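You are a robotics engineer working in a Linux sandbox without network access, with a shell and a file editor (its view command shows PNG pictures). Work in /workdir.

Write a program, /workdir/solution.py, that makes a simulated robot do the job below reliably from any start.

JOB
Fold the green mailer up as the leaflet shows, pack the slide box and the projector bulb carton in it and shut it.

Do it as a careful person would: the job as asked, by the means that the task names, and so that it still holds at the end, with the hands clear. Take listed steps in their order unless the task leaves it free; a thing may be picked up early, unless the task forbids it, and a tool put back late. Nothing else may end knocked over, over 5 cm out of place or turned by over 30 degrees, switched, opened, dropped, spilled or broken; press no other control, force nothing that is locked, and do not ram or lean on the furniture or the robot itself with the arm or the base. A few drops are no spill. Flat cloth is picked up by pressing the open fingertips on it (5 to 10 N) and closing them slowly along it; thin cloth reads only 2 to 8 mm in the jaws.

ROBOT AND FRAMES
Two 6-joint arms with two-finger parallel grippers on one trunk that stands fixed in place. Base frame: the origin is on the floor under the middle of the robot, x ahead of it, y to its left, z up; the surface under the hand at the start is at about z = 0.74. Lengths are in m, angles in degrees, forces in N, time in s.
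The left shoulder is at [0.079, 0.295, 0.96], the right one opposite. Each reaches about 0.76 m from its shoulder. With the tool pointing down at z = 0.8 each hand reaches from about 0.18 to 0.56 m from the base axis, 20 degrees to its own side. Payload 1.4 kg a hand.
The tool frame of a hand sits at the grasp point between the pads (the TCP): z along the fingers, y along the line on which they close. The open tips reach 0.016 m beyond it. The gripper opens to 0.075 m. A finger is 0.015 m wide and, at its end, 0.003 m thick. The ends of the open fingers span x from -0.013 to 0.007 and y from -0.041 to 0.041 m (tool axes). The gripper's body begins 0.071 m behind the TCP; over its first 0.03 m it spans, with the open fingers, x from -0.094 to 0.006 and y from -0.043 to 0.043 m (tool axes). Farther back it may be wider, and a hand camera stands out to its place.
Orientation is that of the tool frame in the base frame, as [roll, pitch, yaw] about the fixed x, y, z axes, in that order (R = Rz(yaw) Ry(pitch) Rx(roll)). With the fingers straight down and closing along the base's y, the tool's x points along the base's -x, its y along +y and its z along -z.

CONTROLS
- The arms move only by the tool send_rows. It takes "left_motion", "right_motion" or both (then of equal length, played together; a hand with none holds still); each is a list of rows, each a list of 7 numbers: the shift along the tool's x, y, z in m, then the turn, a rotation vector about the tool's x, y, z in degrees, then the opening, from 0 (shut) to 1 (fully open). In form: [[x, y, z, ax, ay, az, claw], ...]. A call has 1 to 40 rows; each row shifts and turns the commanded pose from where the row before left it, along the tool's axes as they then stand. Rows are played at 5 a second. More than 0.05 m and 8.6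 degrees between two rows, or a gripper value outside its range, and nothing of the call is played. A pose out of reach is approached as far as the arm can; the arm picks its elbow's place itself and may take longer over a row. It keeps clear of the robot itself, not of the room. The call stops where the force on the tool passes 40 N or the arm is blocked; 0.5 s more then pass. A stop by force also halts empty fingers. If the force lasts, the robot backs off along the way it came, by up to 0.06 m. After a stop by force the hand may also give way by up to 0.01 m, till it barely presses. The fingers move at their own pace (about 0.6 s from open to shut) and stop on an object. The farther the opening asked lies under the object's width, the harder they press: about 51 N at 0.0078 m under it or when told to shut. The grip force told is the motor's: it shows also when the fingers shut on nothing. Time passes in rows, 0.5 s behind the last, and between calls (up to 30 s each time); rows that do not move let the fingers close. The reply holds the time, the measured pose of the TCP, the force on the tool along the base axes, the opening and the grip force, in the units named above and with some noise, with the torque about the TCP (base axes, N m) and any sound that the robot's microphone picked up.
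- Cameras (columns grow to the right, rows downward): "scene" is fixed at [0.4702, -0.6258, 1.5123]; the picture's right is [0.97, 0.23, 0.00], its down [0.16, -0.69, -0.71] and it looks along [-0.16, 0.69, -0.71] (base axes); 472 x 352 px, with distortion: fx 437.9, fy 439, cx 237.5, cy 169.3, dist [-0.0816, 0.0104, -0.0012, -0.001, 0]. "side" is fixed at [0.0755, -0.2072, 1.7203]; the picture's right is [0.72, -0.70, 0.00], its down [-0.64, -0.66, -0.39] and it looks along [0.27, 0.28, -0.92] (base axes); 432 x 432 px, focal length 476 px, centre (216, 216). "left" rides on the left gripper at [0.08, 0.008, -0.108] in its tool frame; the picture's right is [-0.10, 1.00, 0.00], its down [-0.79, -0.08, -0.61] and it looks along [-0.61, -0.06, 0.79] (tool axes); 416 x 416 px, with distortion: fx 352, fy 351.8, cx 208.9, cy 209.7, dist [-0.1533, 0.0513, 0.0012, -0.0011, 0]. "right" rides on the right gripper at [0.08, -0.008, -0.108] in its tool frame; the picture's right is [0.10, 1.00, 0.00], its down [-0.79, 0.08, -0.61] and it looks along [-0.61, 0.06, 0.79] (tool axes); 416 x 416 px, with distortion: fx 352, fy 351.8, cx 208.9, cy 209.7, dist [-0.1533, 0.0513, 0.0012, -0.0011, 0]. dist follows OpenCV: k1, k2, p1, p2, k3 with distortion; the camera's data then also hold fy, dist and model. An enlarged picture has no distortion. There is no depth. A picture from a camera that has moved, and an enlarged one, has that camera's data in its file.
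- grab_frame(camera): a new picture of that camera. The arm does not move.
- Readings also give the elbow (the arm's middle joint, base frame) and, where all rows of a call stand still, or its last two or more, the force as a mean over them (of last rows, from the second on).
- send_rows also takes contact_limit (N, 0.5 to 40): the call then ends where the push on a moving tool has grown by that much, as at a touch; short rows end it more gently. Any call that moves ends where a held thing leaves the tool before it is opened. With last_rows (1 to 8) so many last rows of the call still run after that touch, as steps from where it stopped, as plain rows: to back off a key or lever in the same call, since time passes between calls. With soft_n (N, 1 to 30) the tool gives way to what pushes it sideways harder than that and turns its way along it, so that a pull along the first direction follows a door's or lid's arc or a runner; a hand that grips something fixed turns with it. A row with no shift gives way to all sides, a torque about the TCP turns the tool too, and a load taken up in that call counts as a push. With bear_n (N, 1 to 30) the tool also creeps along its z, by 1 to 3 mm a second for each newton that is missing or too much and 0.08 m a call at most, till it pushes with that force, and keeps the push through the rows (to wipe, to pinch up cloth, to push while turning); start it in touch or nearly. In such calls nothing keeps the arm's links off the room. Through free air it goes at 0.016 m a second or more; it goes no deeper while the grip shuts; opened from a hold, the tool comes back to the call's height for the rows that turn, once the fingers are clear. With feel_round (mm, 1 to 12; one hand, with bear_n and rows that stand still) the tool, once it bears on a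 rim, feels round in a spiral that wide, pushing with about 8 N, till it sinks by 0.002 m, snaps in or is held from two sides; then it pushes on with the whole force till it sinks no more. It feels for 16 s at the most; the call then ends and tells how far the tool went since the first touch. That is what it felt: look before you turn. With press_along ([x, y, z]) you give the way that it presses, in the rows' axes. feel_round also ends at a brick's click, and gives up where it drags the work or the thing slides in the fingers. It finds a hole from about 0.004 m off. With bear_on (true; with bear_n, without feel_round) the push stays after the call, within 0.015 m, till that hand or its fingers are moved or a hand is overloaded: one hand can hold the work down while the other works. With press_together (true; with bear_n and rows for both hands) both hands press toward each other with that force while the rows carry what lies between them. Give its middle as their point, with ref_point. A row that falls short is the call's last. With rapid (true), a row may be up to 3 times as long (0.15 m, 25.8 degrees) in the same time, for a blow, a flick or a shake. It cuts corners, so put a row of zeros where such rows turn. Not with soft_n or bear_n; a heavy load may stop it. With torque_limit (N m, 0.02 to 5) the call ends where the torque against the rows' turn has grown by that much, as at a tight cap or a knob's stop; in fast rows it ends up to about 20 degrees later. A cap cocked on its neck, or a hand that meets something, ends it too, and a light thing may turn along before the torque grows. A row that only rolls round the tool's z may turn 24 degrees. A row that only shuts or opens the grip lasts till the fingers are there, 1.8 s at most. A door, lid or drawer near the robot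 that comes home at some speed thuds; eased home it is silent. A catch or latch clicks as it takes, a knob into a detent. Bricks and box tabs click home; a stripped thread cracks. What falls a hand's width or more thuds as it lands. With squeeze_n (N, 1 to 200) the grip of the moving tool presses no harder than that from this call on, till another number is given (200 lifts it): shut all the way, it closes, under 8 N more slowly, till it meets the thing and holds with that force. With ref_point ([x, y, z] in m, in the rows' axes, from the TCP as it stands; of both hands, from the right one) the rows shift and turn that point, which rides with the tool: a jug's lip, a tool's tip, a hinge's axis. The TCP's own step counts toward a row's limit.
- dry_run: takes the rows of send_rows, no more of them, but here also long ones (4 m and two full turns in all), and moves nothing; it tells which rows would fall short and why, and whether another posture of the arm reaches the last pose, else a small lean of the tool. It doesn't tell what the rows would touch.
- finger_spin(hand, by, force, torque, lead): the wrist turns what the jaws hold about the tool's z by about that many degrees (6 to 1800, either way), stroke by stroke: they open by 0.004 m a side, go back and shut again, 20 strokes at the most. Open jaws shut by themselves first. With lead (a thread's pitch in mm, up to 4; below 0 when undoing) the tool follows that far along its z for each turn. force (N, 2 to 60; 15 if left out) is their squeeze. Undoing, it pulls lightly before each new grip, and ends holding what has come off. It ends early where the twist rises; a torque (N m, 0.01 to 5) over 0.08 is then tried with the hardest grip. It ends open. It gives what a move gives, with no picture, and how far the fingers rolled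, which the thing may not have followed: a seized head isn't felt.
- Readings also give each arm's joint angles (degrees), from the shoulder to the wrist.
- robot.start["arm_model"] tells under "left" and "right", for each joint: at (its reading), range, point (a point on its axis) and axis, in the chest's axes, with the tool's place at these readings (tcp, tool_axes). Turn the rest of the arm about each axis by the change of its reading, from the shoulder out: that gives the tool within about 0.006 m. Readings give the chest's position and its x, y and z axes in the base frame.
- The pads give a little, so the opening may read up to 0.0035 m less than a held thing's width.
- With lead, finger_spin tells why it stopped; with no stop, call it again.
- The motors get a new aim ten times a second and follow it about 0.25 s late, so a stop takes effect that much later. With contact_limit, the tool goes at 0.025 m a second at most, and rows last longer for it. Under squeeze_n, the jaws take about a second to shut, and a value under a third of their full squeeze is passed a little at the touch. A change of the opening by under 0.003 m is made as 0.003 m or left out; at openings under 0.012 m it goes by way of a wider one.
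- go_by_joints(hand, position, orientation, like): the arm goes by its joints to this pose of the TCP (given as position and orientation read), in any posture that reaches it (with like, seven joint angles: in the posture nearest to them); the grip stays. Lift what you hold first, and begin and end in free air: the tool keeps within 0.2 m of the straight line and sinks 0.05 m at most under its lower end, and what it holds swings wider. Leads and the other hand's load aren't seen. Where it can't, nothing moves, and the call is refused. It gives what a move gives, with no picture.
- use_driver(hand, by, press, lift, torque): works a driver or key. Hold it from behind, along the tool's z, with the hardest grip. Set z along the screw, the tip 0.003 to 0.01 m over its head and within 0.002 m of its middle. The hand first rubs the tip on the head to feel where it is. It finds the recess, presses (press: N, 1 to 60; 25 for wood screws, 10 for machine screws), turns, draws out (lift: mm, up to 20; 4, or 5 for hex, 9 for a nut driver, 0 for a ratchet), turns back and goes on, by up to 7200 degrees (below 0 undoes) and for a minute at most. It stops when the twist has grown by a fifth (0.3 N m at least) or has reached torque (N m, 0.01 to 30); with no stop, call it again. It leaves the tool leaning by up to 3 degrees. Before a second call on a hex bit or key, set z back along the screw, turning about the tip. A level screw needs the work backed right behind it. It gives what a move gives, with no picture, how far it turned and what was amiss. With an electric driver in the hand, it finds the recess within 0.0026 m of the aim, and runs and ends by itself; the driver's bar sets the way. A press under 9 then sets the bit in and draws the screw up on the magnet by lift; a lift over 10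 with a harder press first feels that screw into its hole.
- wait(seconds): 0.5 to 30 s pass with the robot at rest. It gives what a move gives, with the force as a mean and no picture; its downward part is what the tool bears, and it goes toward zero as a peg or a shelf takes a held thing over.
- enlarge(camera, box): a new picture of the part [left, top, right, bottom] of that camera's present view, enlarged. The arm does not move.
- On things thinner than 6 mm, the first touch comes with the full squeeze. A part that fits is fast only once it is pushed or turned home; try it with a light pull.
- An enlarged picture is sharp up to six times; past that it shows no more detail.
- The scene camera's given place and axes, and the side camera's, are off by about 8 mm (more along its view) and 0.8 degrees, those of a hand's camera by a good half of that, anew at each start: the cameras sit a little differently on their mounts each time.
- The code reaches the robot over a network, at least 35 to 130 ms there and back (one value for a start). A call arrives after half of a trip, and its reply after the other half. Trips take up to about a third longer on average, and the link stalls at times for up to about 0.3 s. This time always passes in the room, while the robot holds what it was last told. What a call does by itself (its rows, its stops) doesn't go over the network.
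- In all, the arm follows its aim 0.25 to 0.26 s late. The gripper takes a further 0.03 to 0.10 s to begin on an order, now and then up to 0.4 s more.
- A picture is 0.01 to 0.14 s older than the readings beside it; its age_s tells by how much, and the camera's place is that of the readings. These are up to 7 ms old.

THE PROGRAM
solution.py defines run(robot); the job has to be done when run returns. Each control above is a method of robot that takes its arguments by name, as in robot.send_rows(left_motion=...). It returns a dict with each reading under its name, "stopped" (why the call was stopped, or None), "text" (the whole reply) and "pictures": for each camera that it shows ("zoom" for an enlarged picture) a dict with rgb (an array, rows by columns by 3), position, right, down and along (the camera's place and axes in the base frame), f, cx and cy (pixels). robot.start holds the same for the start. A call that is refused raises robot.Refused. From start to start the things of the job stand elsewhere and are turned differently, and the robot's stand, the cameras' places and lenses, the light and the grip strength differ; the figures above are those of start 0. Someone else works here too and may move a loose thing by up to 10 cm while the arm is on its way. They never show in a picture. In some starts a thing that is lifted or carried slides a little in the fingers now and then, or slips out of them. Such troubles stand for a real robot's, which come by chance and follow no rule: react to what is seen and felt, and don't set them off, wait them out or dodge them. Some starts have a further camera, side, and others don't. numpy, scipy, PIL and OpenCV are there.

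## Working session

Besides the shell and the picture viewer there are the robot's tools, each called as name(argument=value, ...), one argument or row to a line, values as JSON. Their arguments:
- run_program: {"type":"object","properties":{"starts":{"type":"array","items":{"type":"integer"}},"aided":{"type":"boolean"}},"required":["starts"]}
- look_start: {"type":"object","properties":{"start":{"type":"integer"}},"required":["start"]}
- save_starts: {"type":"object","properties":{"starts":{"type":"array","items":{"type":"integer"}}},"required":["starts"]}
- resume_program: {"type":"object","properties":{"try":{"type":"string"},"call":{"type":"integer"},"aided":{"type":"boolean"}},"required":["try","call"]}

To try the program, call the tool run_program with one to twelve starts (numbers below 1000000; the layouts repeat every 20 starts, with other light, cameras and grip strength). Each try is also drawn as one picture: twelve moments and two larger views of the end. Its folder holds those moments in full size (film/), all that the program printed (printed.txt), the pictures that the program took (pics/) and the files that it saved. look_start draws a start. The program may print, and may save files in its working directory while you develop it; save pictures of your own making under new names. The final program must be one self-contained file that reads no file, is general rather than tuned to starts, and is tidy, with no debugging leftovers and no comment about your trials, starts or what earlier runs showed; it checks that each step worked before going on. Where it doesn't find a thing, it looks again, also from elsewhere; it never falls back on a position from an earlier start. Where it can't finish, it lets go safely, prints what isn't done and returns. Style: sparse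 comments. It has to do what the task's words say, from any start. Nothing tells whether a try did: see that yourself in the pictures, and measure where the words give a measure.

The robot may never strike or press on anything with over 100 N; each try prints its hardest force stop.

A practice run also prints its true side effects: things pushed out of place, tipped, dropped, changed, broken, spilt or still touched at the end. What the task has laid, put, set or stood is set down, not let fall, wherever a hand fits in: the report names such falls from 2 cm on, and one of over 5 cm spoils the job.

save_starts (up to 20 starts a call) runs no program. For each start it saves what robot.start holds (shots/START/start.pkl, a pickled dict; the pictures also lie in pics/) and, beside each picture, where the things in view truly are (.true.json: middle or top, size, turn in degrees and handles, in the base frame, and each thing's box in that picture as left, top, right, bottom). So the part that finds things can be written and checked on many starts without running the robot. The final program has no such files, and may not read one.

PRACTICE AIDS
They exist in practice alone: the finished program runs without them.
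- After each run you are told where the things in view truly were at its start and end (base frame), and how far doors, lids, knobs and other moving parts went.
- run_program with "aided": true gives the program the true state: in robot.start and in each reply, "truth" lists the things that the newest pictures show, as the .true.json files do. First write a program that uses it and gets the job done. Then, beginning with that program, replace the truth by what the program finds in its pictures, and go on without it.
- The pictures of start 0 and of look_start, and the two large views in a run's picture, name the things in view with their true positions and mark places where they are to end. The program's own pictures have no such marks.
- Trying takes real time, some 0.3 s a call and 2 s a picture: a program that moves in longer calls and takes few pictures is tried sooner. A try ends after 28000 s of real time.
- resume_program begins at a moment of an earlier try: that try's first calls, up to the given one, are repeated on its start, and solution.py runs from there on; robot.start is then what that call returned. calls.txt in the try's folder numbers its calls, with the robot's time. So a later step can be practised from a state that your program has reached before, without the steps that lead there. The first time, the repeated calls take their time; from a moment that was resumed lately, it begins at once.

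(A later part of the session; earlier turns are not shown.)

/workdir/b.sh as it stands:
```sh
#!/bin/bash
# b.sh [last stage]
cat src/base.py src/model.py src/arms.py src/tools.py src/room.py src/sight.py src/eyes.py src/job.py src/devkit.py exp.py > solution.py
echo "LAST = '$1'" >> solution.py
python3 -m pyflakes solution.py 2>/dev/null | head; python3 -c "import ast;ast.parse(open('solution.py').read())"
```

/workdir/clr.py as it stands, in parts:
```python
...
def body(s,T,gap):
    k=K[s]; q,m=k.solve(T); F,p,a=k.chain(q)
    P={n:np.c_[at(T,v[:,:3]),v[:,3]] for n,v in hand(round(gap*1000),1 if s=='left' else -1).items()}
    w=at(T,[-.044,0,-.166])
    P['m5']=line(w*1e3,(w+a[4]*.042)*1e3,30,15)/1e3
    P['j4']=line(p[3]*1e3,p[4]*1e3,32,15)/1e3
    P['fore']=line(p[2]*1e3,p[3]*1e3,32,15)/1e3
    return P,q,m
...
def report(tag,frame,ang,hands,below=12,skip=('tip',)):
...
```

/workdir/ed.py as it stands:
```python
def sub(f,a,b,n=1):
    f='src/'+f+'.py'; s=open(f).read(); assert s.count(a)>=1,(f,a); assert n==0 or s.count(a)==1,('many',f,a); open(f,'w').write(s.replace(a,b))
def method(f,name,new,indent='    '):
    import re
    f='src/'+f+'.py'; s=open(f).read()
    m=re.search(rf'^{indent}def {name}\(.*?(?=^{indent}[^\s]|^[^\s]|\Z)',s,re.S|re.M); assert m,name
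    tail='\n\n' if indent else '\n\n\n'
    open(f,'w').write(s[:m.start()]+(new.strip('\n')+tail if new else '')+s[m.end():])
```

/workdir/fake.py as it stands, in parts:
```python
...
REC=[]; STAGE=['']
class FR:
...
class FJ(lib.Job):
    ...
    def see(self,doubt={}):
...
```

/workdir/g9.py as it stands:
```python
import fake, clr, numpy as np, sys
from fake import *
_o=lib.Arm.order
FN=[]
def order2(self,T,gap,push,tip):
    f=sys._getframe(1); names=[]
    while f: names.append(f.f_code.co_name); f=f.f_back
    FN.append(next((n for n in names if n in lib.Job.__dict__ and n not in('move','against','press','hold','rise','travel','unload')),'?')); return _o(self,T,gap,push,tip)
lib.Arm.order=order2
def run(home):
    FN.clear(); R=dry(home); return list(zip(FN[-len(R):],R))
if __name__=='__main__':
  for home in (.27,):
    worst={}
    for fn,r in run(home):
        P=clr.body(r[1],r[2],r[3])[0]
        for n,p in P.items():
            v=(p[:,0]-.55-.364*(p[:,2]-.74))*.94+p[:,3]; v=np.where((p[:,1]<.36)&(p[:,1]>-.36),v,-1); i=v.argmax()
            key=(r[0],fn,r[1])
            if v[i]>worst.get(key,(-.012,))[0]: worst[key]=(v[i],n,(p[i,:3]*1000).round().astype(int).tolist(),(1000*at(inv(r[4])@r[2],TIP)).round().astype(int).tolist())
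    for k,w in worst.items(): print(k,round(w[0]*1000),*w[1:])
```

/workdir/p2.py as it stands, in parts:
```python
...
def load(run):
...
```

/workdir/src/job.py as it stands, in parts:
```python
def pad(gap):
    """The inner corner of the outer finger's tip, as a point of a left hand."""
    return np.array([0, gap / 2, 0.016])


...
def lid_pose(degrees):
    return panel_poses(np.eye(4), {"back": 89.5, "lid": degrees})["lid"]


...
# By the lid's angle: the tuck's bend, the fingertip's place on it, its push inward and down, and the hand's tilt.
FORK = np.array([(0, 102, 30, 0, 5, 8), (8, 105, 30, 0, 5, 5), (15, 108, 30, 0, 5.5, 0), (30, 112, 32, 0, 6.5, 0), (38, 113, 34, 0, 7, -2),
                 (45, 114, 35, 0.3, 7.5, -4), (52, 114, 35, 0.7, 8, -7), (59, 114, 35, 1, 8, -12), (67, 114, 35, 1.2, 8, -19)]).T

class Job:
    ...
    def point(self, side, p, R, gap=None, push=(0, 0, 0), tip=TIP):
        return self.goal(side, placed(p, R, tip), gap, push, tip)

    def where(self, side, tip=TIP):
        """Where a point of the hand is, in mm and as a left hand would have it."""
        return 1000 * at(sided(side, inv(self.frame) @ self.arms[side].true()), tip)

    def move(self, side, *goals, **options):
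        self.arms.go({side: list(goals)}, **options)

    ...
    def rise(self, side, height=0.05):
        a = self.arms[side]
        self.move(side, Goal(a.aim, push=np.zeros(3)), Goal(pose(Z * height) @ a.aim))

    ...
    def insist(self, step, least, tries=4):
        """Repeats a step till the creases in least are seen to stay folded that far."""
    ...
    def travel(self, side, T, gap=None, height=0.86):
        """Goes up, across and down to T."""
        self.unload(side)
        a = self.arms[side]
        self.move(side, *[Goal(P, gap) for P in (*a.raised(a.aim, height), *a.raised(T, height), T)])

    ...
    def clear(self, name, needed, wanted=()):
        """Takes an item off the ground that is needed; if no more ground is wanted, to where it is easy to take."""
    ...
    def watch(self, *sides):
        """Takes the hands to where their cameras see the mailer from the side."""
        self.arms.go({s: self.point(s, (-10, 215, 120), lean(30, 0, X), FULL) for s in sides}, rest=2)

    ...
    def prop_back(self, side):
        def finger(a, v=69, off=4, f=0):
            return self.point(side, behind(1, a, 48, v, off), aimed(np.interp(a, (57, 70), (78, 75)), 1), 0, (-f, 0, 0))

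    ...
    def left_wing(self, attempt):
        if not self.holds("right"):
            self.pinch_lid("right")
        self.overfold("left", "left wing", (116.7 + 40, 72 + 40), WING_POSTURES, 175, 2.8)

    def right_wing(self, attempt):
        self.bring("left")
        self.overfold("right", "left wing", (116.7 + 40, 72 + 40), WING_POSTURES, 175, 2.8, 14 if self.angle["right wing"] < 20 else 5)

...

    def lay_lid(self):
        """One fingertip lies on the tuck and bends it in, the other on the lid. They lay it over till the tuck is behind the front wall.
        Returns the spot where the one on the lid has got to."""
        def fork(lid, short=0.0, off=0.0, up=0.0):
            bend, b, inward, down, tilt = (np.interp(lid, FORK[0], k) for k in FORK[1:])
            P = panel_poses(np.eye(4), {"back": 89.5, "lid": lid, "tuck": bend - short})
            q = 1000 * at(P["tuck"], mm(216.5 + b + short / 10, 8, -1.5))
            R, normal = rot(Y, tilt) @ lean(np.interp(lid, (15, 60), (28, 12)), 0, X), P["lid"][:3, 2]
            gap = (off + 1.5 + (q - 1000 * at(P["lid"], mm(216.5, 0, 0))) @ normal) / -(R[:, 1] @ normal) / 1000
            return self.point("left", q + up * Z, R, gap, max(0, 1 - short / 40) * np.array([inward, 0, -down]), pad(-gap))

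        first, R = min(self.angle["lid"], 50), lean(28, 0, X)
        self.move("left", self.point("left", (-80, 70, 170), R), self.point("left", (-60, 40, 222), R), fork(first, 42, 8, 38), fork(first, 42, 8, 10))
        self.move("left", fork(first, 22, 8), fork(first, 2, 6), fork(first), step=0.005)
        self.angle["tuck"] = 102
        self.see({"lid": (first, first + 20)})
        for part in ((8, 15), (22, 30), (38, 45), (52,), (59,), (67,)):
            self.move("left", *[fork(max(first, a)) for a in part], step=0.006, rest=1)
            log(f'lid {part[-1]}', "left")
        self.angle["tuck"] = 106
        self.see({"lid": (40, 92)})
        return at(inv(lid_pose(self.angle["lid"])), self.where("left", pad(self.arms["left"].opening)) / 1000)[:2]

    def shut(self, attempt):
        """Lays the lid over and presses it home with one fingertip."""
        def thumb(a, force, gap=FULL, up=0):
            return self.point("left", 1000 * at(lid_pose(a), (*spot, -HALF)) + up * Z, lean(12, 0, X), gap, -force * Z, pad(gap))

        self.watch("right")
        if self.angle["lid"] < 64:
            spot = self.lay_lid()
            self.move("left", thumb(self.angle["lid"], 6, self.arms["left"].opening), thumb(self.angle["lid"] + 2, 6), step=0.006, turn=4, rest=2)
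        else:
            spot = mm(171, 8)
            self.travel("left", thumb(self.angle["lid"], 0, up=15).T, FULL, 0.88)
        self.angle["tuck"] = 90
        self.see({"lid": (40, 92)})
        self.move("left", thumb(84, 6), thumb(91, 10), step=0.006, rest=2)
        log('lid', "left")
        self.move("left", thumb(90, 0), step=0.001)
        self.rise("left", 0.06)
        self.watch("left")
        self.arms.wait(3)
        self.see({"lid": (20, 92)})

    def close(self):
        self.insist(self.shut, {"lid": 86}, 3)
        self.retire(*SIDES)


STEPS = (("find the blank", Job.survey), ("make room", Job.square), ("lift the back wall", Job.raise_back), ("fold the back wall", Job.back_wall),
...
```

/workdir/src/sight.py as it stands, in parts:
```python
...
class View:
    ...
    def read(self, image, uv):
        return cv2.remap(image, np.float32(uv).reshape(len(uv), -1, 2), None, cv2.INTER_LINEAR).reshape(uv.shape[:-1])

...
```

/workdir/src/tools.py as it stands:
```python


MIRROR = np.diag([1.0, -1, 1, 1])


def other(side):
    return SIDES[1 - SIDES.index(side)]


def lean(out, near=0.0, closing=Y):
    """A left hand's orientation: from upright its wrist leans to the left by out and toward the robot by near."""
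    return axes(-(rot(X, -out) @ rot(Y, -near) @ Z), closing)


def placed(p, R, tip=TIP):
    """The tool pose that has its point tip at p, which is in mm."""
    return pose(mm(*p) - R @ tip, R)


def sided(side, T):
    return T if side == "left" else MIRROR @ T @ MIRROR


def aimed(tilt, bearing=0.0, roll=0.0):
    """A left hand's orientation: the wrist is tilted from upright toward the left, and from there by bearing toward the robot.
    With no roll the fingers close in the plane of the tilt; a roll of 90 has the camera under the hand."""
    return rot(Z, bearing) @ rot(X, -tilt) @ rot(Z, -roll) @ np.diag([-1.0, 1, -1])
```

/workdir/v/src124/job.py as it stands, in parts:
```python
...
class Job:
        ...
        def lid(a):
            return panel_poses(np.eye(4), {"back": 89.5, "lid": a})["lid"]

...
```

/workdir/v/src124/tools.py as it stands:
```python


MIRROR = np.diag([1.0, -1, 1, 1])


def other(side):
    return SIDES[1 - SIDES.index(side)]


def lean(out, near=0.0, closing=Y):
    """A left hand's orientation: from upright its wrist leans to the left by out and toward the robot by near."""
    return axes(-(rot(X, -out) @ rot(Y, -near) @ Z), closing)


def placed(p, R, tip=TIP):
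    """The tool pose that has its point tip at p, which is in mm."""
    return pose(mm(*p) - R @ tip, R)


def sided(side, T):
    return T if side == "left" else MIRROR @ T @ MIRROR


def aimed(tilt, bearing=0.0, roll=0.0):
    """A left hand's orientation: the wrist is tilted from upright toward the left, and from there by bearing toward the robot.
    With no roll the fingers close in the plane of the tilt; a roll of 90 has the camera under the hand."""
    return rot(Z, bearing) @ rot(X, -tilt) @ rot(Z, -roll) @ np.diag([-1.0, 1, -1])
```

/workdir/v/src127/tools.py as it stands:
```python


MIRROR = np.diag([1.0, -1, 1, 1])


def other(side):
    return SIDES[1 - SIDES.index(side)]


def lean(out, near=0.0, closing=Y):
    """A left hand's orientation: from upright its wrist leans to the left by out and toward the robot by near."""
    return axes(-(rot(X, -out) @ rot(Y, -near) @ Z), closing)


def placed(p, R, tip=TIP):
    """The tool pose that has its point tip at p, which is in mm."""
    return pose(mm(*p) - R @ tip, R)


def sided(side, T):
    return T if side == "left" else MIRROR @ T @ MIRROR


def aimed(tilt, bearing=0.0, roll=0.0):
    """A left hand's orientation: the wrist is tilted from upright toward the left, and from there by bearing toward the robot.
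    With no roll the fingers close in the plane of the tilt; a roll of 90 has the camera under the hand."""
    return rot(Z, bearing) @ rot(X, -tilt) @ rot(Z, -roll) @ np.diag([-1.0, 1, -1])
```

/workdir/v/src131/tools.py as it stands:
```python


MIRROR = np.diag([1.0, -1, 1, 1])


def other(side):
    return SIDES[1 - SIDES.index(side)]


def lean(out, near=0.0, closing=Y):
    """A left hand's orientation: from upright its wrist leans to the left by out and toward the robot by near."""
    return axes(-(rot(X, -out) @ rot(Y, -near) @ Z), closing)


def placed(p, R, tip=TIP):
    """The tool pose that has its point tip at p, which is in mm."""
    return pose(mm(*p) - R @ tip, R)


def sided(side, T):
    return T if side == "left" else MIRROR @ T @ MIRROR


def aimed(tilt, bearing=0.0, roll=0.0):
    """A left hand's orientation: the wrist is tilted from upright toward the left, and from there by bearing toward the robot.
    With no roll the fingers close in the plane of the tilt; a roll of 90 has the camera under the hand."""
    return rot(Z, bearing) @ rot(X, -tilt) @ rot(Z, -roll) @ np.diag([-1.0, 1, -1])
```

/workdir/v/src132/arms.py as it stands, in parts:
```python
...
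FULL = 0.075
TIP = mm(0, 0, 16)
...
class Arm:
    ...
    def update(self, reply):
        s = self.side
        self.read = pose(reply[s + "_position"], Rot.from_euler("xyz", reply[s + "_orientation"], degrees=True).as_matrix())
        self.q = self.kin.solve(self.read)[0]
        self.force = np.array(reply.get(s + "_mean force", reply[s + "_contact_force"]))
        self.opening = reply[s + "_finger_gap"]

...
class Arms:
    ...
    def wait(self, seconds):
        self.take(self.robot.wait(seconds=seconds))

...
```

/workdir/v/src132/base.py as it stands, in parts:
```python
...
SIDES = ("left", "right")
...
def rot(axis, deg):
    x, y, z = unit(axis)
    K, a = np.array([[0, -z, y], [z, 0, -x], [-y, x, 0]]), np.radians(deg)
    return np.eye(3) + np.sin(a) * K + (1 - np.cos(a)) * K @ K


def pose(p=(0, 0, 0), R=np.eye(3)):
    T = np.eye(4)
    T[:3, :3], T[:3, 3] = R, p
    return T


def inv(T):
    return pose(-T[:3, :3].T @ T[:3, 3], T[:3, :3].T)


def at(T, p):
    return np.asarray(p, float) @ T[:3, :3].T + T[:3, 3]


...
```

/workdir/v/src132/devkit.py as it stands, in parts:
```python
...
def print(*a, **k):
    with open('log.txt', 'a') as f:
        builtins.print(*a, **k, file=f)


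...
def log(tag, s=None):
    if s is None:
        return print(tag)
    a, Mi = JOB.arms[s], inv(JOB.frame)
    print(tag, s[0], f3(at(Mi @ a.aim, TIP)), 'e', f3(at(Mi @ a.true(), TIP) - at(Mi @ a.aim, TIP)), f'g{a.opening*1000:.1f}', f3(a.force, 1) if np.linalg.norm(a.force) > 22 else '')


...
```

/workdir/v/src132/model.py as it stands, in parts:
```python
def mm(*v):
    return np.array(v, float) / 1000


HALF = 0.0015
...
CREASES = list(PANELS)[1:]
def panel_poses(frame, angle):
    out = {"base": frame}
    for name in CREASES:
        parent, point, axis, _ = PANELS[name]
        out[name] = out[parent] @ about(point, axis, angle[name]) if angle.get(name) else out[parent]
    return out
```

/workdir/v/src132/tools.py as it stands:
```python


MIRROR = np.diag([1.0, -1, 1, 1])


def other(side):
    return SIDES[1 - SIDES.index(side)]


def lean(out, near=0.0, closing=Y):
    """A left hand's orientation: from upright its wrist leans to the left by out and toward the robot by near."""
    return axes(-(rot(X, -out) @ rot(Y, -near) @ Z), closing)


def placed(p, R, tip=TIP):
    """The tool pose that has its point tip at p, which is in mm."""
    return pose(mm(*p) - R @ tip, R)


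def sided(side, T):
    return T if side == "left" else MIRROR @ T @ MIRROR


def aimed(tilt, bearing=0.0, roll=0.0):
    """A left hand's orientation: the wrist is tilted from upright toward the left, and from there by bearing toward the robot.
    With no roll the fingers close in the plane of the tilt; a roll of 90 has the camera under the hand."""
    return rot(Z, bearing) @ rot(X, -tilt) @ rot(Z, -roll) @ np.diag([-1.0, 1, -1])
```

```bash
cd /workdir && python3 - <<'E'
from ed import *
sub('job','aimed(np.interp(a, (57, 70), (78, 75)), 1)','aimed(77, 9)')
sub('job','''(30, 112, 32, 0, 6.5, 0), (38, 113, 34, 0, 7, -2),
                 (45, 114, 35, 0.3, 7.5, -4), (52, 114, 35, 0.7, 8, -7), (59, 114, 35, 1, 8, -12), (67, 114, 35, 1.2, 8, -19)]).T''','''(30, 113, 32, 0, 6.5, 0), (38, 116, 34, 0, 7, -2),
                 (45, 118, 35, 0.3, 7.5, -4), (52, 119, 35, 0.7, 8, -7), (59, 118, 35, 1, 8, -12), (67, 115, 35, 1.2, 8, -19)]).T''')
method('job','lay_lid','''
    def lay_lid(self):
        """One fingertip lies on the tuck and bends it in, the other on the lid. They lay it over till the tuck is behind the front wall.
        Returns the spot where the one on the lid has got to."""
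        def fork(lid, short=0.0, off=0.0, shift=0.0):
            bend, b, inward, down, tilt = (np.interp(lid, FORK[0], k) for k in FORK[1:])
            P = panel_poses(np.eye(4), {"back": 89.5, "lid": lid, "tuck": bend - short})
            q = 1000 * at(P["tuck"], mm(216.5 + b + short / 10, 8, -1.5))
            R, normal = rot(Y, tilt) @ lean(np.interp(lid, (15, 60), (28, 12)), 0, X), P["lid"][:3, 2]
            gap = (off + 1.5 + (q - 1000 * at(P["lid"], mm(216.5, 0, 0))) @ normal) / -(R[:, 1] @ normal) / 1000
            return self.point("left", q + shift, R, gap, max(0, 1 - short / 40) * np.array([inward, 0, -down]), pad(-gap))

        first, R, lead = self.angle["lid"], lean(28, 0, X), 0.0
        self.move("left", self.point("left", (-80, 70, 180), R), self.point("left", (-60, 40, 222), R), fork(first, 42, 8, 38 * Z), fork(first, 42, 8, 10 * Z))
        self.move("left", fork(first, 22, 8), fork(first, 2, 6), fork(first), step=0.005)
        for part in ((8, 15), (22, 30), (38,), (44,), (49,), (54,), (60,), (67,)):
            self.move("left", *[fork(max(first, a), shift=lead * X) for a in part], step=0.006, rest=2)
            log(f'lid {part[-1]} {lead:.0f}', "left")
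            if part == (44,):
                self.angle["tuck"] = 116
                self.see({"lid": (30, 60)})
            if part[0] > 30:
                lead = np.clip(0.3 * lead + 0.7 * (1000 * at(inv(self.frame) @ self.arms["left"].aim, TIP) - self.where("left"))[0], 0, 9)
        self.angle["tuck"] = 108
        self.see({"lid": (40, 92)})
        return at(inv(lid_pose(self.angle["lid"])), self.where("left", pad(self.arms["left"].opening)) / 1000)[:2]

    def reopen(self):
        """A finger under the tuck pushes the lid upright again, while the other hand holds a corner of the box down."""
        def hook(lid, v=48, under=4, force=0.0):
            T = panel_poses(np.eye(4), {"back": 89.5, "lid": lid, "tuck": tuck})["tuck"]
            return self.point("left", 1000 * at(T, mm(216.5 + 40, v, under)), aimed(76, 15, -90), 0, -force * T[:3, 2])

        first, tuck, R = self.angle["lid"], self.angle["tuck"], lean(32, 10, X)
        self.move("right", self.point("right", (-48, 130, 105), R, 0), self.point("right", (-48, 77, 80), R))
        self.move("right", self.point("right", (-48, 76, 68), R, 0, -7 * Z), step=0.004)
        self.move("left", self.point("left", (-70, 170, 120), aimed(50, 15, -45), 0), hook(first, 120, 16), hook(first, under=16), step=0.02)
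        tuck -= 10
        self.move("left", *[hook(a, force=1.5) for a in np.linspace(first, 0, 9)], rest=8)
        log('opened', "left")
        self.move("left", hook(15), hook(36, under=12), hook(36, 140, 12), step=0.012)
        self.rise("right", 0.02)
        self.watch(*SIDES)
        self.see({"lid": (0, 64), "tuck": (30, 90)})
''')
method('job','shut','''
    def shut(self, attempt):
        """Lays the lid over and presses it home with one fingertip."""
        def thumb(a, force, gap=FULL, up=0):
            return self.point("left", 1000 * at(lid_pose(a), (*spot, -HALF)) + up * Z, lean(12, 0, X), gap, -force * Z, pad(gap))

        self.watch("right")
        if attempt:
            self.see({"lid": (0, 92), "tuck": (40, 115)})
        if self.angle["lid"] > 64 or self.angle["lid"] > 55 and self.angle["tuck"] > 90:
            spot = mm(171, 8)
            self.travel("left", thumb(self.angle["lid"], 0, up=15).T, FULL, 0.88)
        else:
            if self.angle["lid"] > 35:
                self.reopen()
            spot = self.lay_lid()
            self.move("left", thumb(self.angle["lid"], 6, self.arms["left"].opening), thumb(self.angle["lid"] + 2, 6), step=0.006, turn=4, rest=2)
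        self.angle["tuck"] = 90
        self.see({"lid": (40, 92)})
        self.move("left", thumb(84, 6), thumb(91, 10), step=0.006, rest=2)
        log('lid', "left")
        self.move("left", thumb(90, 0), step=0.001)
        self.rise("left", 0.06)
        self.watch("left")
        self.arms.wait(3)
        self.see({"lid": (20, 92)})
''')
sub('job','self.insist(self.shut, {"lid": 86}, 3)','self.insist(self.shut, {"lid": 86})')
E
cat fake.py | head -60
```

```text
from lib import *
import lib, clr, builtins
G=lib.__dict__
G['f3']=lambda *a:''
for n in ("log_stop","log",'log_see','log_shot','log_item','log_survey','peek','log_lean'): G[n]=lambda *a,**k:None
exec(open('src/job.py').read(),G)
REC=[]; STAGE=['']
class FR:
    def __init__(s): s.start=pickle.load(open('shots/18/start.pkl','rb'))
def play(self,orders,**o):
    for s,r in orders.items():
        a=self[s]; a.cmd=a.read=r[-1][0]; a.q=a.kin.solve(a.read)[0]; a.opening=max(a.gap,JOB.width if a.gap==0 and o.get('squeeze_n') else 0)
    if STAGE[0].startswith('seat') and o.get('rest',1): pass
_order=lib.Arm.order
def order(self,T,gap,push,tip):
    r=_order(self,T,gap,push,tip); REC.append((STAGE[0],self.side,self.aim,max(gap,self.opening if gap==0 else 0),JOB.frame,dict(JOB.angle),self.solve(self.aim)[1],np.linalg.norm(turn_of(self.aim[:3,:3].T@T[:3,:3])))); return r
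lib.Arm.order=order; lib.Arm.true=lambda s:s.__dict__.get('aim') if 'aim' in s.__dict__ else s.kin.chain(s.q)[0]
lib.Arms.play=play; lib.Arms.wait=lambda s,t:None
class FJ(lib.Job):
    width=0; off=np.eye(4); ear_rest=17; lids=[0,78,90,92]
    def see(self,doubt={}):
        f=sys._getframe(1).f_code.co_name
        for c,(lo,hi) in doubt.items():
            if c=='left back ear' and f!='ear': v=self.ear_rest
            elif c=='back': v={'lift_back':54 if self.frame[0,3]>.29 else 30,'over_back':144 if lo>=100 else 84,'ear':63,'prop_back':84}[f]
            elif c=='front': v={'pry_front':22,'over_front':85,'ear':70}[f]
            elif c=='lid': v=self.lids.pop(0)
            else: v=57 if c=='tuck' else 97 if 'ear' in c or 'wing' in c else self.angle[c]
            self.angle[c]=v
    def slide(self,t):
        lib.Job.slide(self,t); self.frame=t@self.off
    def seat(self,side):
        lib.Job.seat(self,side); self.arms.clicks+=1
    def find(self,n): self.width=SIZE[n][1]
    def spot_item(self,n,T): self.k=getattr(self,'k',0)+1; return self.k%2==0
STAGES=[s.__name__ for _,s in lib.STEPS]
def dry(home=.305,off=np.eye(4),first='raise_back',last=None,**kw):
    global JOB
    REC.clear(); STAGE[0]=''; JOB=FJ(FR()); JOB.lids=[0,78,90,48,48,78,90,75,85,92]; JOB.__dict__.update(kw); JOB.off=off; JOB.home=station(home); JOB.frame=station(home+.02)@off; JOB.item={n:PARK[s] for n,s in zip(SIZE,SIDES)}
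    JOB.retire(*SIDES); S=STAGES; JOB.drag(station(home))
    for n in S[S.index(first):S.index(last)+1 if last else None]:
        STAGE[0]=n; JOB.width=0
        try: getattr(JOB,n)()
        except Trouble as e: builtins.print(n,'TROUBLE',e)
    return list(REC)
if __name__=='__main__':
    H=np.full((140,240),.2); who=np.full(H.shape,-1); S=STAGES
    for home in (.27,.305):
        R=dry(home); print(len(R))
        for n in S:
            r=[x for x in R if x[0]==n]
            if not r: continue
            pl=[];
            for x in r:
                P=np.vstack(list(clr.body(x[1],x[2],x[3])[0].values()))
                d=np.maximum(np.array([-1,-1,.80])-P[:,:3],P[:,:3]-[.16,1,.89]); pl.append((np.linalg.norm(np.maximum(d,0),axis=1)-P[:,3]).min())
                if n=='pack': continue
                for p in P[P[:,2]-P[:,3]<.82]:
                    k=int(p[3]/.005+.5); i,j=int((.75-p[0])/.005),int((.6-p[1])/.005); dd=p[3]**2-.005**2*(np.mgrid[-k:k+1,-k:k+1]**2).sum(0); h=np.where(dd>-1e-5,p[2]-np.sqrt(np.abs(dd))-.74,1); sl=np.s_[i-k:i+k+1,j-k:j+k+1]
                    who[sl]=np.where(h<H[sl],S.index(n),who[sl]); H[sl]=np.minimum(H[sl],h)
```

```bash
cd /workdir && cat > g14.py <<'E'
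from g9 import *
import fake
J=fake.JOB=FJ(FR()); J.frame=lib.BOX; J.item={}
J.angle.update({c:90 for c in CREASES}); J.angle.update({'lid':float(sys.argv[1]),'tuck':float(sys.argv[2]),'left wing':97,'right wing':97})
J.watch(*SIDES); REC.clear(); FN.clear(); J.lids=[25,45,76]
A0=dict(J.angle)
J.reopen(); n=len(REC); J.angle['tuck']=65; J.lay_lid()
for k,r in enumerate(REC):
    if k%3: continue
    ang=dict(A0); tip=1000*at(inv(r[4])@r[2],TIP*1)
    if k>=n: ang['lid']=25
    if k<n and r[1]=='left' and abs(tip[1])<60:
        ang['lid']=min(A0['lid'],max(0,np.degrees(np.arctan2(51.7-tip[0],tip[2]-65))-15)); ang['tuck']-=10*(ang['lid']<A0['lid']-3)
    elif k<n and r[1]=='left' and tip[2]>125 or k>n-12: ang['lid']=25
    if k>n+22: break
    clr.report(f'{k} {FN[k]} {tip.round().astype(int).tolist()} L{ang["lid"]:.0f} ln{r[7]:.0f}',r[4],ang,{r[1]:(r[2],r[3])},below=8,skip=())
E
python3 g14.py 53 65 | cut -c1-190
```

```text
Traceback (most recent call last):
  File "/workdir/g14.py", line 7, in <module>
    J.reopen(); n=len(REC); J.angle['tuck']=65; J.lay_lid()
    ~~~~~~~~^^
  File "<string>", line 860, in reopen
  File "<string>", line 68, in move
  File "<string>", line 141, in go
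  File "/workdir/g9.py", line 8, in order2
    FN.append(next((n for n in names if n in lib.Job.__dict__ and n not in('move','against','press','hold','rise','travel','unload')),'?')); return _o(self,T,gap,push,tip)
                                                                                                                                                    ~~^^^^^^^^^^^^^^^^^^^^^
  File "/workdir/fake.py", line 16, in order
    r=_order(self,T,gap,push,tip); REC.append((STAGE[0],self.side,self.aim,max(gap,self.opening if gap==0 else 0),JOB.frame,dict(JOB.angle),self.solve(self.aim)[1],np.linalg.norm(turn_of(self.aim[:3,:3].T@T[:3,:3])))); return r
  File "<string>", line 82, in order
lib.Trouble: the left hand cannot reach [0.3  0.13 0.84]
```

```bash
cd /workdir && cat > g15.py <<'E'
from clr import *
exec(open('src/tools.py').read())
F=pose([.365,0,.7415])
def hook(lid,tuck,R,v=48,under=4):
    T=panel_poses(np.eye(4),{'back':89.5,'lid':lid,'tuck':tuck})['tuck']
    return F@placed(1000*at(T,mm(256.5,v,under)),R)
for tilt in (60,68,76):
  for b in (-25,-10,0,15):
    for roll in (-90,-60,-30,0):
        R=aimed(tilt,b,roll); out=[]
        for a in ((60,65,R,120,16),(60,65,R,48,16),(40,65,R,120,16),(30,55,R),(0,55,R)):
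            P,q,m=body('left',hook(*a),0); d=np.vstack(list(P.values())); e=np.maximum(np.array([-1,-1,.80])-d[:,:3],d[:,:3]-[.16,1,.89])
            out.append((m,(np.linalg.norm(np.maximum(e,0),axis=1)-d[:,3]).min()*1e3))
        out=np.array(out)
        if out[:,0].min()>3: print(tilt,b,roll,out[:,0].round(),'plate',out[:,1].min().round())
E
python3 g15.py
```

```text
60 -25 -90 [32. 29. 24. 30. 15.] plate 137.0
60 -25 -60 [31. 29. 23. 29. 12.] plate 132.0
60 -25 -30 [29. 29. 21. 28.  9.] plate 103.0
60 -25 0 [29. 28. 20. 27.  8.] plate 101.0
60 -10 -90 [29. 18. 29. 20. 24.] plate 116.0
60 -10 -60 [29. 28. 29. 28. 28.] plate 110.0
60 -10 -30 [29. 29. 29. 28. 28.] plate 74.0
60 -10 0 [28. 29. 28. 29. 28.] plate 64.0
60 0 -60 [28. 29. 28. 31. 30.] plate 97.0
60 0 -30 [28. 32. 28. 31. 30.] plate 56.0
60 0 0 [28. 33. 28. 32. 31.] plate 41.0
60 15 -60 [20.  5. 23.  6. 10.] plate 54.0
60 15 -30 [24. 23. 27. 30. 39.] plate 36.0
60 15 0 [25. 25. 30. 33. 40.] plate 13.0
68 -25 -90 [24. 22. 17. 23.  9.] plate 139.0
68 -25 -60 [22. 22. 15. 22.  6.] plate 134.0
68 -10 -90 [22. 18. 22. 20. 20.] plate 117.0
68 -10 -60 [22. 20. 22. 20. 20.] plate 107.0
68 -10 -30 [21. 21. 21. 20. 20.] plate 72.0
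68 -10 0 [21. 21. 21. 21. 20.] plate 65.0
68 0 -60 [20. 24. 20. 24. 23.] plate 90.0
68 0 -30 [20. 24. 20. 24. 23.] plate 51.0
68 0 0 [20. 25. 20. 24. 23.] plate 41.0
68 15 -30 [22. 21. 24. 25. 33.] plate 26.0
68 15 0 [23. 22. 25. 28. 33.] plate 11.0
76 -10 -90 [16. 12. 16. 12. 12.] plate 118.0
76 -10 -60 [15. 12. 15. 12. 12.] plate 104.0
76 -10 -30 [14. 13. 14. 12. 12.] plate 72.0
76 -10 0 [14. 13. 14. 13. 12.] plate 66.0
76 0 -60 [12. 13. 12. 15. 16.] plate 84.0
76 0 -30 [12. 18. 12. 17. 16.] plate 49.0
76 0 0 [12. 18. 12. 17. 16.] plate 41.0
76 15 0 [18.  6. 18. 24. 28.] plate 9.0
```

```bash
cd /workdir && python3 - <<'E'
from ed import *
sub('job','def hook(lid, v=48, under=4','def hook(lid, v=52, under=4')
sub('job','mm(216.5 + 40, v, under)), aimed(76, 15, -90)','mm(216.5 + 46, v, under)), aimed(75, -8, -90)')
sub('job','aimed(50, 15, -45), 0), hook','aimed(50, 0, -45), 0), hook')
E
python3 g14.py 53 65 | cut -c1-190; python3 g14.py 62 58 | cut -c1-190 | sed -n 5,16p
```

```text
0 reopen [-20, -194, 116] L53 ln0 | r q[11, 5, 125, 41, 61, -76] sp42 
3 reopen [-48, -130, 105] L53 ln0 | r q[26, -3, 139, 19, 67, -56] sp36 
6 reopen [-48, -77, 77] L53 ln0 | r q[36, 7, 137, 8, 71, -46] sp38 finger/tuck:-6 tip/Rtop:7 tip/Router:8 tip/front:8
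9 reopen [-48, -76, 68] L53 ln0 | r q[36, 9, 138, 5, 72, -46] sp37 finger/tuck:-5 tip/Rtop:-1 tip/front:-0 tip/Router:0 tip/Rinner:1 tip/Rfront ear:2 finger/Router:7 finger/Rtop:7 finger/fro
12 reopen [-19, 208, 120] L53 ln0 | l q[6, 14, 114, 52, 58, -64] sp36 
15 reopen [-29, 201, 120] L53 ln0 | l q[4, 18, 111, 54, 54, -47] sp34 
18 reopen [-38, 194, 120] L53 ln0 | l q[2, 21, 111, 55, 51, -29] sp33 
21 reopen [-48, 187, 120] L53 ln0 | l q[-1, 23, 114, 52, 47, -12] sp36 
24 reopen [-57, 179, 120] L53 ln0 | l q[-3, 22, 120, 48, 44, 7] sp40 
27 reopen [-67, 172, 120] L53 ln0 | l q[-6, 20, 129, 40, 41, 28] sp39 
30 reopen [-67, 156, 112] L53 ln0 | l q[-5, 28, 129, 39, 35, 41] sp33 
33 reopen [-63, 134, 99] L53 ln0 | l q[-3, 41, 125, 39, 25, 51] sp23 
36 reopen [-60, 103, 90] L53 ln0 | l q[2, 46, 128, 26, 16, 69] sp14 
39 reopen [-60, 52, 90] L53 ln0 | l q[13, 43, 138, -19, 16, 109] sp9 finger/Lwing:-5 finger/Ltop:-2 finger/Louter:-2 finger/Linner:0 finger/lid:6
42 reopen [-56, 52, 135] L42 ln0 | l q[13, 32, 139, -8, 16, 108] sp10 finger/tuck:-3 tip/tuck:-1
45 reopen [-26, 52, 168] L22 ln0 | l q[12, 29, 129, 9, 15, 103] sp13 finger/tuck:-4 tip/tuck:-1
48 reopen [13, 52, 188] L2 ln0 | l q[10, 32, 116, 23, 15, 99] sp13 finger/tuck:-3 tip/tuck:-2
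51 reopen [-17, 52, 174] L17 ln0 | l q[11, 29, 126, 13, 15, 102] sp13 finger/tuck:-4 tip/tuck:-1
54 reopen [-38, 52, 150] L32 ln0 | l q[12, 31, 133, 1, 16, 105] sp13 finger/tuck:-1 tip/tuck:-1
57 reopen [-52, 63, 134] L25 ln0 | l q[10, 33, 135, 3, 15, 99] sp13 
60 reopen [-52, 96, 134] L25 ln0 | l q[4, 37, 128, 31, 16, 74] sp14 
63 reopen [-52, 129, 134] L25 ln0 | l q[-3, 41, 122, 52, 19, 53] sp17 
66 reopen [-48, -76, 68] L53 ln0 | r q[36, 9, 138, 5, 72, -46] sp37 finger/tuck:-5 tip/Rtop:-1 tip/front:-0 tip/Router:0 tip/Rinner:1 tip/Rfront ear:2 finger/Router:7 finger/Rtop:7 finger/fr
69 watch [-46, -82, 89] L53 ln0 | r q[35, 5, 136, 12, 71, -47] sp39 finger/tuck:2
72 watch [-46, 149, 132] L25 ln0 | l q[-6, 41, 115, 59, 25, 32] sp23 
75 watch [-42, -99, 93] L53 ln0 | r q[31, 4, 135, 16, 68, -52] sp40 
78 watch [-41, 159, 130] L25 ln0 | l q[-5, 38, 111, 59, 30, 16] sp28 
81 watch [-37, -117, 97] L53 ln0 | r q[27, 4, 133, 21, 66, -56] sp42 
84 watch [-36, 168, 129] L25 ln0 | l q[-4, 35, 108, 60, 35, 0] sp28 
87 watch [-32, -134, 101] L53 ln0 | r q[23, 4, 132, 25, 64, -61] sp43 
90 watch [-31, 178, 127] L25 ln0 | l q[-2, 31, 106, 59, 40, -16] sp29 
93 watch [-27, -151, 105] L53 ln0 | r q[19, 4, 129, 30, 63, -65] sp46 
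96 watch [-26, 187, 125] L25 ln0 | l q[0, 26, 107, 58, 45, -32] sp30 
99 watch [-23, -169, 109] L53 ln0 | r q[16, 5, 127, 35, 62, -70] sp48 
102 watch [-20, 196, 123] L53 ln0 | l q[2, 21, 110, 55, 50, -48] sp33 
105 watch [-18, -186, 113] L25 ln0 | r q[12, 7, 124, 40, 61, -75] sp43 
108 watch [-15, 206, 122] L25 ln0 | l q[4, 15, 114, 52, 55, -65] sp36 
111 watch [-13, -203, 117] L25 ln0 | r q[8, 8, 121, 45, 60, -80] sp38 
114 watch [-10, 215, 120] L25 ln0 | l q[6, 9, 119, 48, 60, -83] sp35 
117 lay_lid [-33, 167, 140] L25 ln0 | l q[17, 3, 121, 46, 62, -71] sp42 
120 lay_lid [-68, 94, 170] L25 ln0 | l q[34, 0, 118, 46, 67, -53] sp42 
123 lay_lid [-60, 40, 222] L25 ln0 | l q[41, 6, 99, 55, 69, -45] sp33 
126 lay_lid [-1, 8, 193] L25 ln0 | l q[40, 23, 83, 57, 72, -47] sp31 
129 lay_lid [0, 8, 156] L25 ln0 | l q[40, 25, 90, 49, 72, -47] sp39 tip/tuck:-3 finger/tuck:6
132 lay_lid [3, 8, 144] L25 ln0 | l q[40, 26, 91, 47, 71, -48] sp41 finger/tuck:-3 tip/tuck:-1
135 lay_lid [5, 8, 134] L25 ln0 | l q[40, 27, 92, 45, 71, -48] sp43 finger/tuck:-5 tip/lid:0 finger/lid:5
138 lay_lid [5, 8, 134] L25 ln0 | l q[40, 27, 92, 45, 71, -48] sp43 finger/tuck:-5 tip/lid:0 finger/lid:5
12 reopen [-19, 208, 120] L62 ln0 | l q[6, 14, 114, 52, 58, -64] sp36 
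15 reopen [-29, 201, 120] L62 ln0 | l q[4, 18, 111, 54, 54, -47] sp34 
18 reopen [-38, 194, 120] L62 ln0 | l q[2, 21, 111, 55, 51, -29] sp33 
21 reopen [-48, 187, 120] L62 ln0 | l q[-1, 23, 114, 52, 47, -12] sp36 
24 reopen [-57, 179, 120] L62 ln0 | l q[-3, 22, 120, 48, 44, 7] sp40 
27 reopen [-67, 172, 120] L62 ln0 | l q[-6, 20, 129, 40, 41, 28] sp39 
30 reopen [-69, 156, 107] L62 ln0 | l q[-5, 28, 129, 38, 35, 41] sp33 
33 reopen [-68, 134, 89] L62 ln0 | l q[-3, 42, 127, 37, 25, 50] sp23 
36 reopen [-68, 103, 76] L62 ln0 | l q[2, 49, 129, 22, 16, 69] sp14 finger/table:-1 rail/table:1
39 reopen [-68, 52, 76] L62 ln0 | l q[13, 46, 139, -25, 16, 110] sp8 finger/Ltop:-6 finger/Linner:-6 finger/Lfront ear:-5 finger/Lwing:-5 finger/Louter:-4 finger/table:-1 rail/table:1
42 reopen [-65, 52, 127] L47 ln0 | l q[13, 33, 141, -13, 16, 109] sp9 finger/tuck:-1 tip/tuck:-1
45 reopen [-31, 52, 168] L24 ln0 | l q[12, 28, 131, 8, 15, 104] sp13 finger/tuck:-2 tip/tuck:-1
```

```bash
cd /workdir && python3 - <<'E'
from ed import *
method('job','reopen','''
    def reopen(self):
        """A finger under the tuck pushes the lid upright again, while the other hand holds a corner of the box down."""
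        def hook(lid, v=50, under=11, force=0.0):
            T = panel_poses(np.eye(4), {"back": 89.5, "lid": lid, "tuck": tuck})["tuck"]
            return self.point("left", 1000 * at(T, mm(216.5 + 48, v, under)), aimed(76, 2, lid + tuck - 90), 0, -force * T[:3, 2])

        first, tuck = self.angle["lid"], self.angle["tuck"]
        self.move("right", self.presser("right", 110, v=140, u=-42), self.presser("right", 82, v=82, u=-42))
        self.move("right", self.presser("right", 69, (0, -7), 80, -42), step=0.004)
        self.move("left", self.point("left", (-60, 170, 120), aimed(55, 5, 0), 0), hook(first, 120, 14), hook(first, under=14), step=0.02)
        tuck -= 10
        self.move("left", *[hook(a, force=1.5) for a in np.linspace(first, 0, 9)], rest=8)
        log('opened', "left")
        self.move("left", hook(15), hook(36), hook(36, 140), step=0.012)
        self.move("right", self.presser("right", 69, v=80, u=-42), self.presser("right", 90, v=100, u=-42))
        self.watch(*SIDES)
        self.see({"lid": (0, 64), "tuck": (30, 90)})
''')
method('job','presser','''
    def presser(self, side, z, push=(0, 0), v=78, u=-12):
        return self.point(side, (u, v, z), lean(17, 24), 0.004, (0, *push))
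''')
E
python3 g14.py 53 65 | cut -c1-190 | head -36| awk 'length>70'; python3 g14.py 62 58 | cut -c1-190 | sed -n 7,24p | awk 'length>70'; python3 g14.py 45 75 | cut -c1-190 | sed -n 7,24p | awk 'length>70'
```

```text
6 reopen [-29, -171, 114] L53 ln0 | r q[16, -1, 134, 22, 70, -19] sp41 
12 reopen [-42, -121, 101] L53 ln0 | r q[30, -1, 138, 14, 88, 27] sp37 
15 reopen [-42, -82, 79] L53 ln0 | r q[37, 7, 136, 8, 92, 33] sp39 finger/lid:4 finger/Rwing:6 finger/tuck:8
18 reopen [-42, -80, 69] L53 ln0 | r q[37, 9, 136, 5, 92, 33] sp39 tip/Router:-1 tip/Rtop:-1 tip/Rinner:1 finger/lid:2 finger/Rwing:3 tip/front:3 tip/Rfront ear:4 finger/tuck:6 tip/Rwing:7
27 reopen [-45, 184, 120] L53 ln0 | l q[-1, 18, 120, 46, 42, -29] sp40 
39 reopen [-63, 67, 91] L53 ln0 | l q[12, 30, 146, -40, 20, 18] sp18 tip/Louter:-3 tip/Linner:-2 tip/Lfront ear:-1 tip/Ltop:-1 finger/Ltop:-0 finger/Louter:-0 tip/front:-0 finger/Lfront ear:
42 reopen [-69, 50, 101] L53 ln0 | l q[15, 30, 147, -47, 22, 34] sp20 finger/tuck:-3 tip/tuck:-3 finger/lid:7
45 reopen [-50, 50, 140] L39 ln0 | l q[14, 25, 142, -34, 21, 51] sp19 finger/tuck:-4 tip/tuck:-3
48 reopen [-18, 50, 170] L19 ln0 | l q[12, 25, 134, -23, 20, 67] sp18 finger/tuck:-4 tip/tuck:-3
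51 reopen [-2, 50, 179] L10 ln0 | l q[11, 26, 130, -19, 19, 74] sp17 finger/tuck:-3 tip/tuck:-3
54 reopen [-30, 50, 160] L26 ln0 | l q[12, 25, 136, -26, 20, 62] sp18 finger/tuck:-3 tip/tuck:-3
57 reopen [-54, 50, 135] L41 ln0 | l q[14, 26, 143, -36, 21, 49] sp19 finger/tuck:-4 tip/tuck:-3
66 reopen [-42, -80, 69] L53 ln0 | r q[37, 9, 136, 5, 92, 33] sp39 tip/Router:-1 tip/Rtop:-1 tip/Rinner:1 finger/lid:2 finger/Rwing:3 tip/front:3 tip/Rfront ear:4 finger/tuck:6 tip/Rwing:7
99 lay_lid [-45, 143, 150] L25 ln0 | l q[22, 1, 121, 46, 63, -65] sp42 
102 lay_lid [-80, 70, 180] L25 ln0 | l q[39, 0, 115, 46, 69, -47] sp42 
105 lay_lid [-40, 29, 212] L25 ln0 | l q[41, 12, 95, 55, 70, -46] sp33 
18 reopen [-42, -80, 69] L62 ln0 | r q[37, 9, 136, 5, 92, 33] sp39 tip/Router:-1 tip/Rtop:-1 tip/Rinner:1 finger/Rwing:2 finger/lid:2 tip/front:3 tip/Rfront ear:4 tip/Rwing:6 finger/tuck:6
27 reopen [-45, 184, 120] L62 ln0 | l q[-1, 18, 120, 46, 42, -29] sp40 
42 reopen [-74, 50, 82] L62 ln0 | l q[16, 34, 148, -53, 23, 28] sp21 finger/tuck:-5 tip/tuck:0 finger/lid:5
45 reopen [-73, 50, 103] L58 ln0 | l q[15, 30, 148, -48, 22, 40] sp20 tip/tuck:-3 finger/tuck:-3 finger/lid:8
48 reopen [-62, 50, 128] L46 ln0 | l q[14, 27, 145, -40, 21, 50] sp19 tip/tuck:-3 finger/tuck:-3
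51 reopen [-48, 50, 150] L35 ln0 | l q[13, 24, 141, -32, 21, 60] sp19 tip/tuck:-3 finger/tuck:-3
54 reopen [-28, 50, 168] L23 ln0 | l q[12, 24, 136, -25, 20, 69] sp18 tip/tuck:-3 finger/tuck:-3
57 reopen [-6, 50, 182] L11 ln0 | l q[11, 25, 131, -19, 19, 79] sp17 tip/tuck:-3 finger/tuck:-3
60 reopen [0, 50, 184] L8 ln0 | l q[11, 26, 130, -18, 19, 81] sp17 finger/tuck:-4 tip/tuck:-3
63 reopen [-29, 50, 166] L24 ln0 | l q[12, 24, 137, -26, 20, 68] sp18 finger/tuck:-4 tip/tuck:-3
66 reopen [-55, 50, 141] L40 ln0 | l q[14, 25, 143, -35, 21, 55] sp19 tip/tuck:-3 finger/tuck:-3
18 reopen [-42, -80, 69] L45 ln0 | r q[37, 9, 136, 5, 92, 33] sp39 tip/Router:-1 tip/Rtop:-1 tip/Rinner:1 finger/lid:3 tip/front:3 tip/Rfront ear:4 finger/Rwing:4 finger/tuck:6
27 reopen [-45, 184, 120] L45 ln0 | l q[-1, 18, 120, 46, 42, -29] sp40 
42 reopen [-56, 50, 105] L45 ln0 | l q[15, 28, 144, -42, 22, 27] sp20 finger/tuck:-5 tip/tuck:1 finger/Lwing:5 finger/lid:5
45 reopen [-48, 50, 131] L42 ln0 | l q[14, 26, 141, -35, 21, 41] sp19 finger/tuck:-4 tip/tuck:-3 finger/lid:3 finger/Lwing:7
48 reopen [-25, 50, 157] L25 ln0 | l q[12, 25, 135, -25, 20, 55] sp18 finger/tuck:-4 tip/tuck:-3 finger/lid:6
51 reopen [5, 50, 176] L8 ln0 | l q[11, 27, 127, -17, 19, 69] sp17 finger/tuck:-4 tip/tuck:-3
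54 reopen [-22, 50, 160] L23 ln0 | l q[12, 25, 134, -24, 20, 57] sp18 finger/tuck:-4 tip/tuck:-3 finger/lid:6
57 reopen [-44, 50, 135] L39 ln0 | l q[14, 26, 140, -33, 21, 43] sp19 finger/tuck:-4 tip/tuck:-3 finger/lid:3 finger/Lwing:6
66 reopen [-51, 140, 127] L25 ln0 | l q[-3, 28, 128, 29, 14, -16] sp12 
```

```bash
cd /workdir && cat > exp.py <<'E'


_jinit, _lay = Job.__init__, Job.lay_lid
def _ji(self, robot):
    h = int(round(robot.start['left_position'][0] * 1e4))
    if h % 2 and robot.start['time'] == 0:
        robot.start['pictures'].pop('side', None)
    _jinit(self, robot)
    self.inject = h // 2 % 2
    print('cams', list(self.eyes.lens), 'inject', self.inject)
def _ll(self):
    keep = FORK[1].copy()
    if self.inject:
        FORK[1, 3:] = 96
    self.inject = 0
    try:
        return _lay(self)
    finally:
        FORK[1] = keep
Job.__init__, Job.lay_lid = _ji, _ll
E
./b.sh; python3 - <<'E'
import pickle
for s in range(20,60):
    st=pickle.load(open(f'/workdir/shots/{s}/start.pkl','rb')); h=int(round(st['left_position'][0]*1e4)); print(s,'noside' if h%2 else '-', 'inj' if h//2%2 else '-',end=' | ')
E
sed -i 's/JOB.lids=\[0,78,90,48,48,78,90,75,85,92\]/JOB.lids=[0,45,78,90,48,48,25,25,45,78,90,75,75,85,92]/' fake.py; python3 fake.py | tail -4
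```

```text
20 noside - | 21 - inj | 22 - - | 23 - - | 24 - - | 25 noside - | 26 - inj | 27 noside - | 28 - - | 29 - - | 30 - inj | 31 - inj | 32 noside - | 33 - - | 34 noside inj | 35 noside inj | 36 noside - | 37 noside - | 38 - - | 39 noside - | 40 - inj | 41 noside inj | 42 noside - | 43 - inj | 44 - - | 45 - inj | 46 - - | 47 noside inj | 48 - - | 49 noside - | 50 noside - | 51 - - | 52 noside inj | 53 - inj | 54 - - | 55 - inj | 56 noside inj | 57 - inj | 58 noside inj | 59 noside - | 0.305 raise_back 191 spare 7 lean 0 plate 61
0.305 front_wall 175 spare 6 lean 0 plate 18
0.305 lid_flaps 316 spare 2 lean 2 plate 67
[(0, 'survey'), (1, 'square'), (2, 'raise_back'), (3, 'back_wall'), (4, 'front_wall'), (5, 'ears'), (6, 'left_wall'), (7, 'right_wall'), (8, 'pack'), (9, 'lid_flaps'), (10, 'close')]
```

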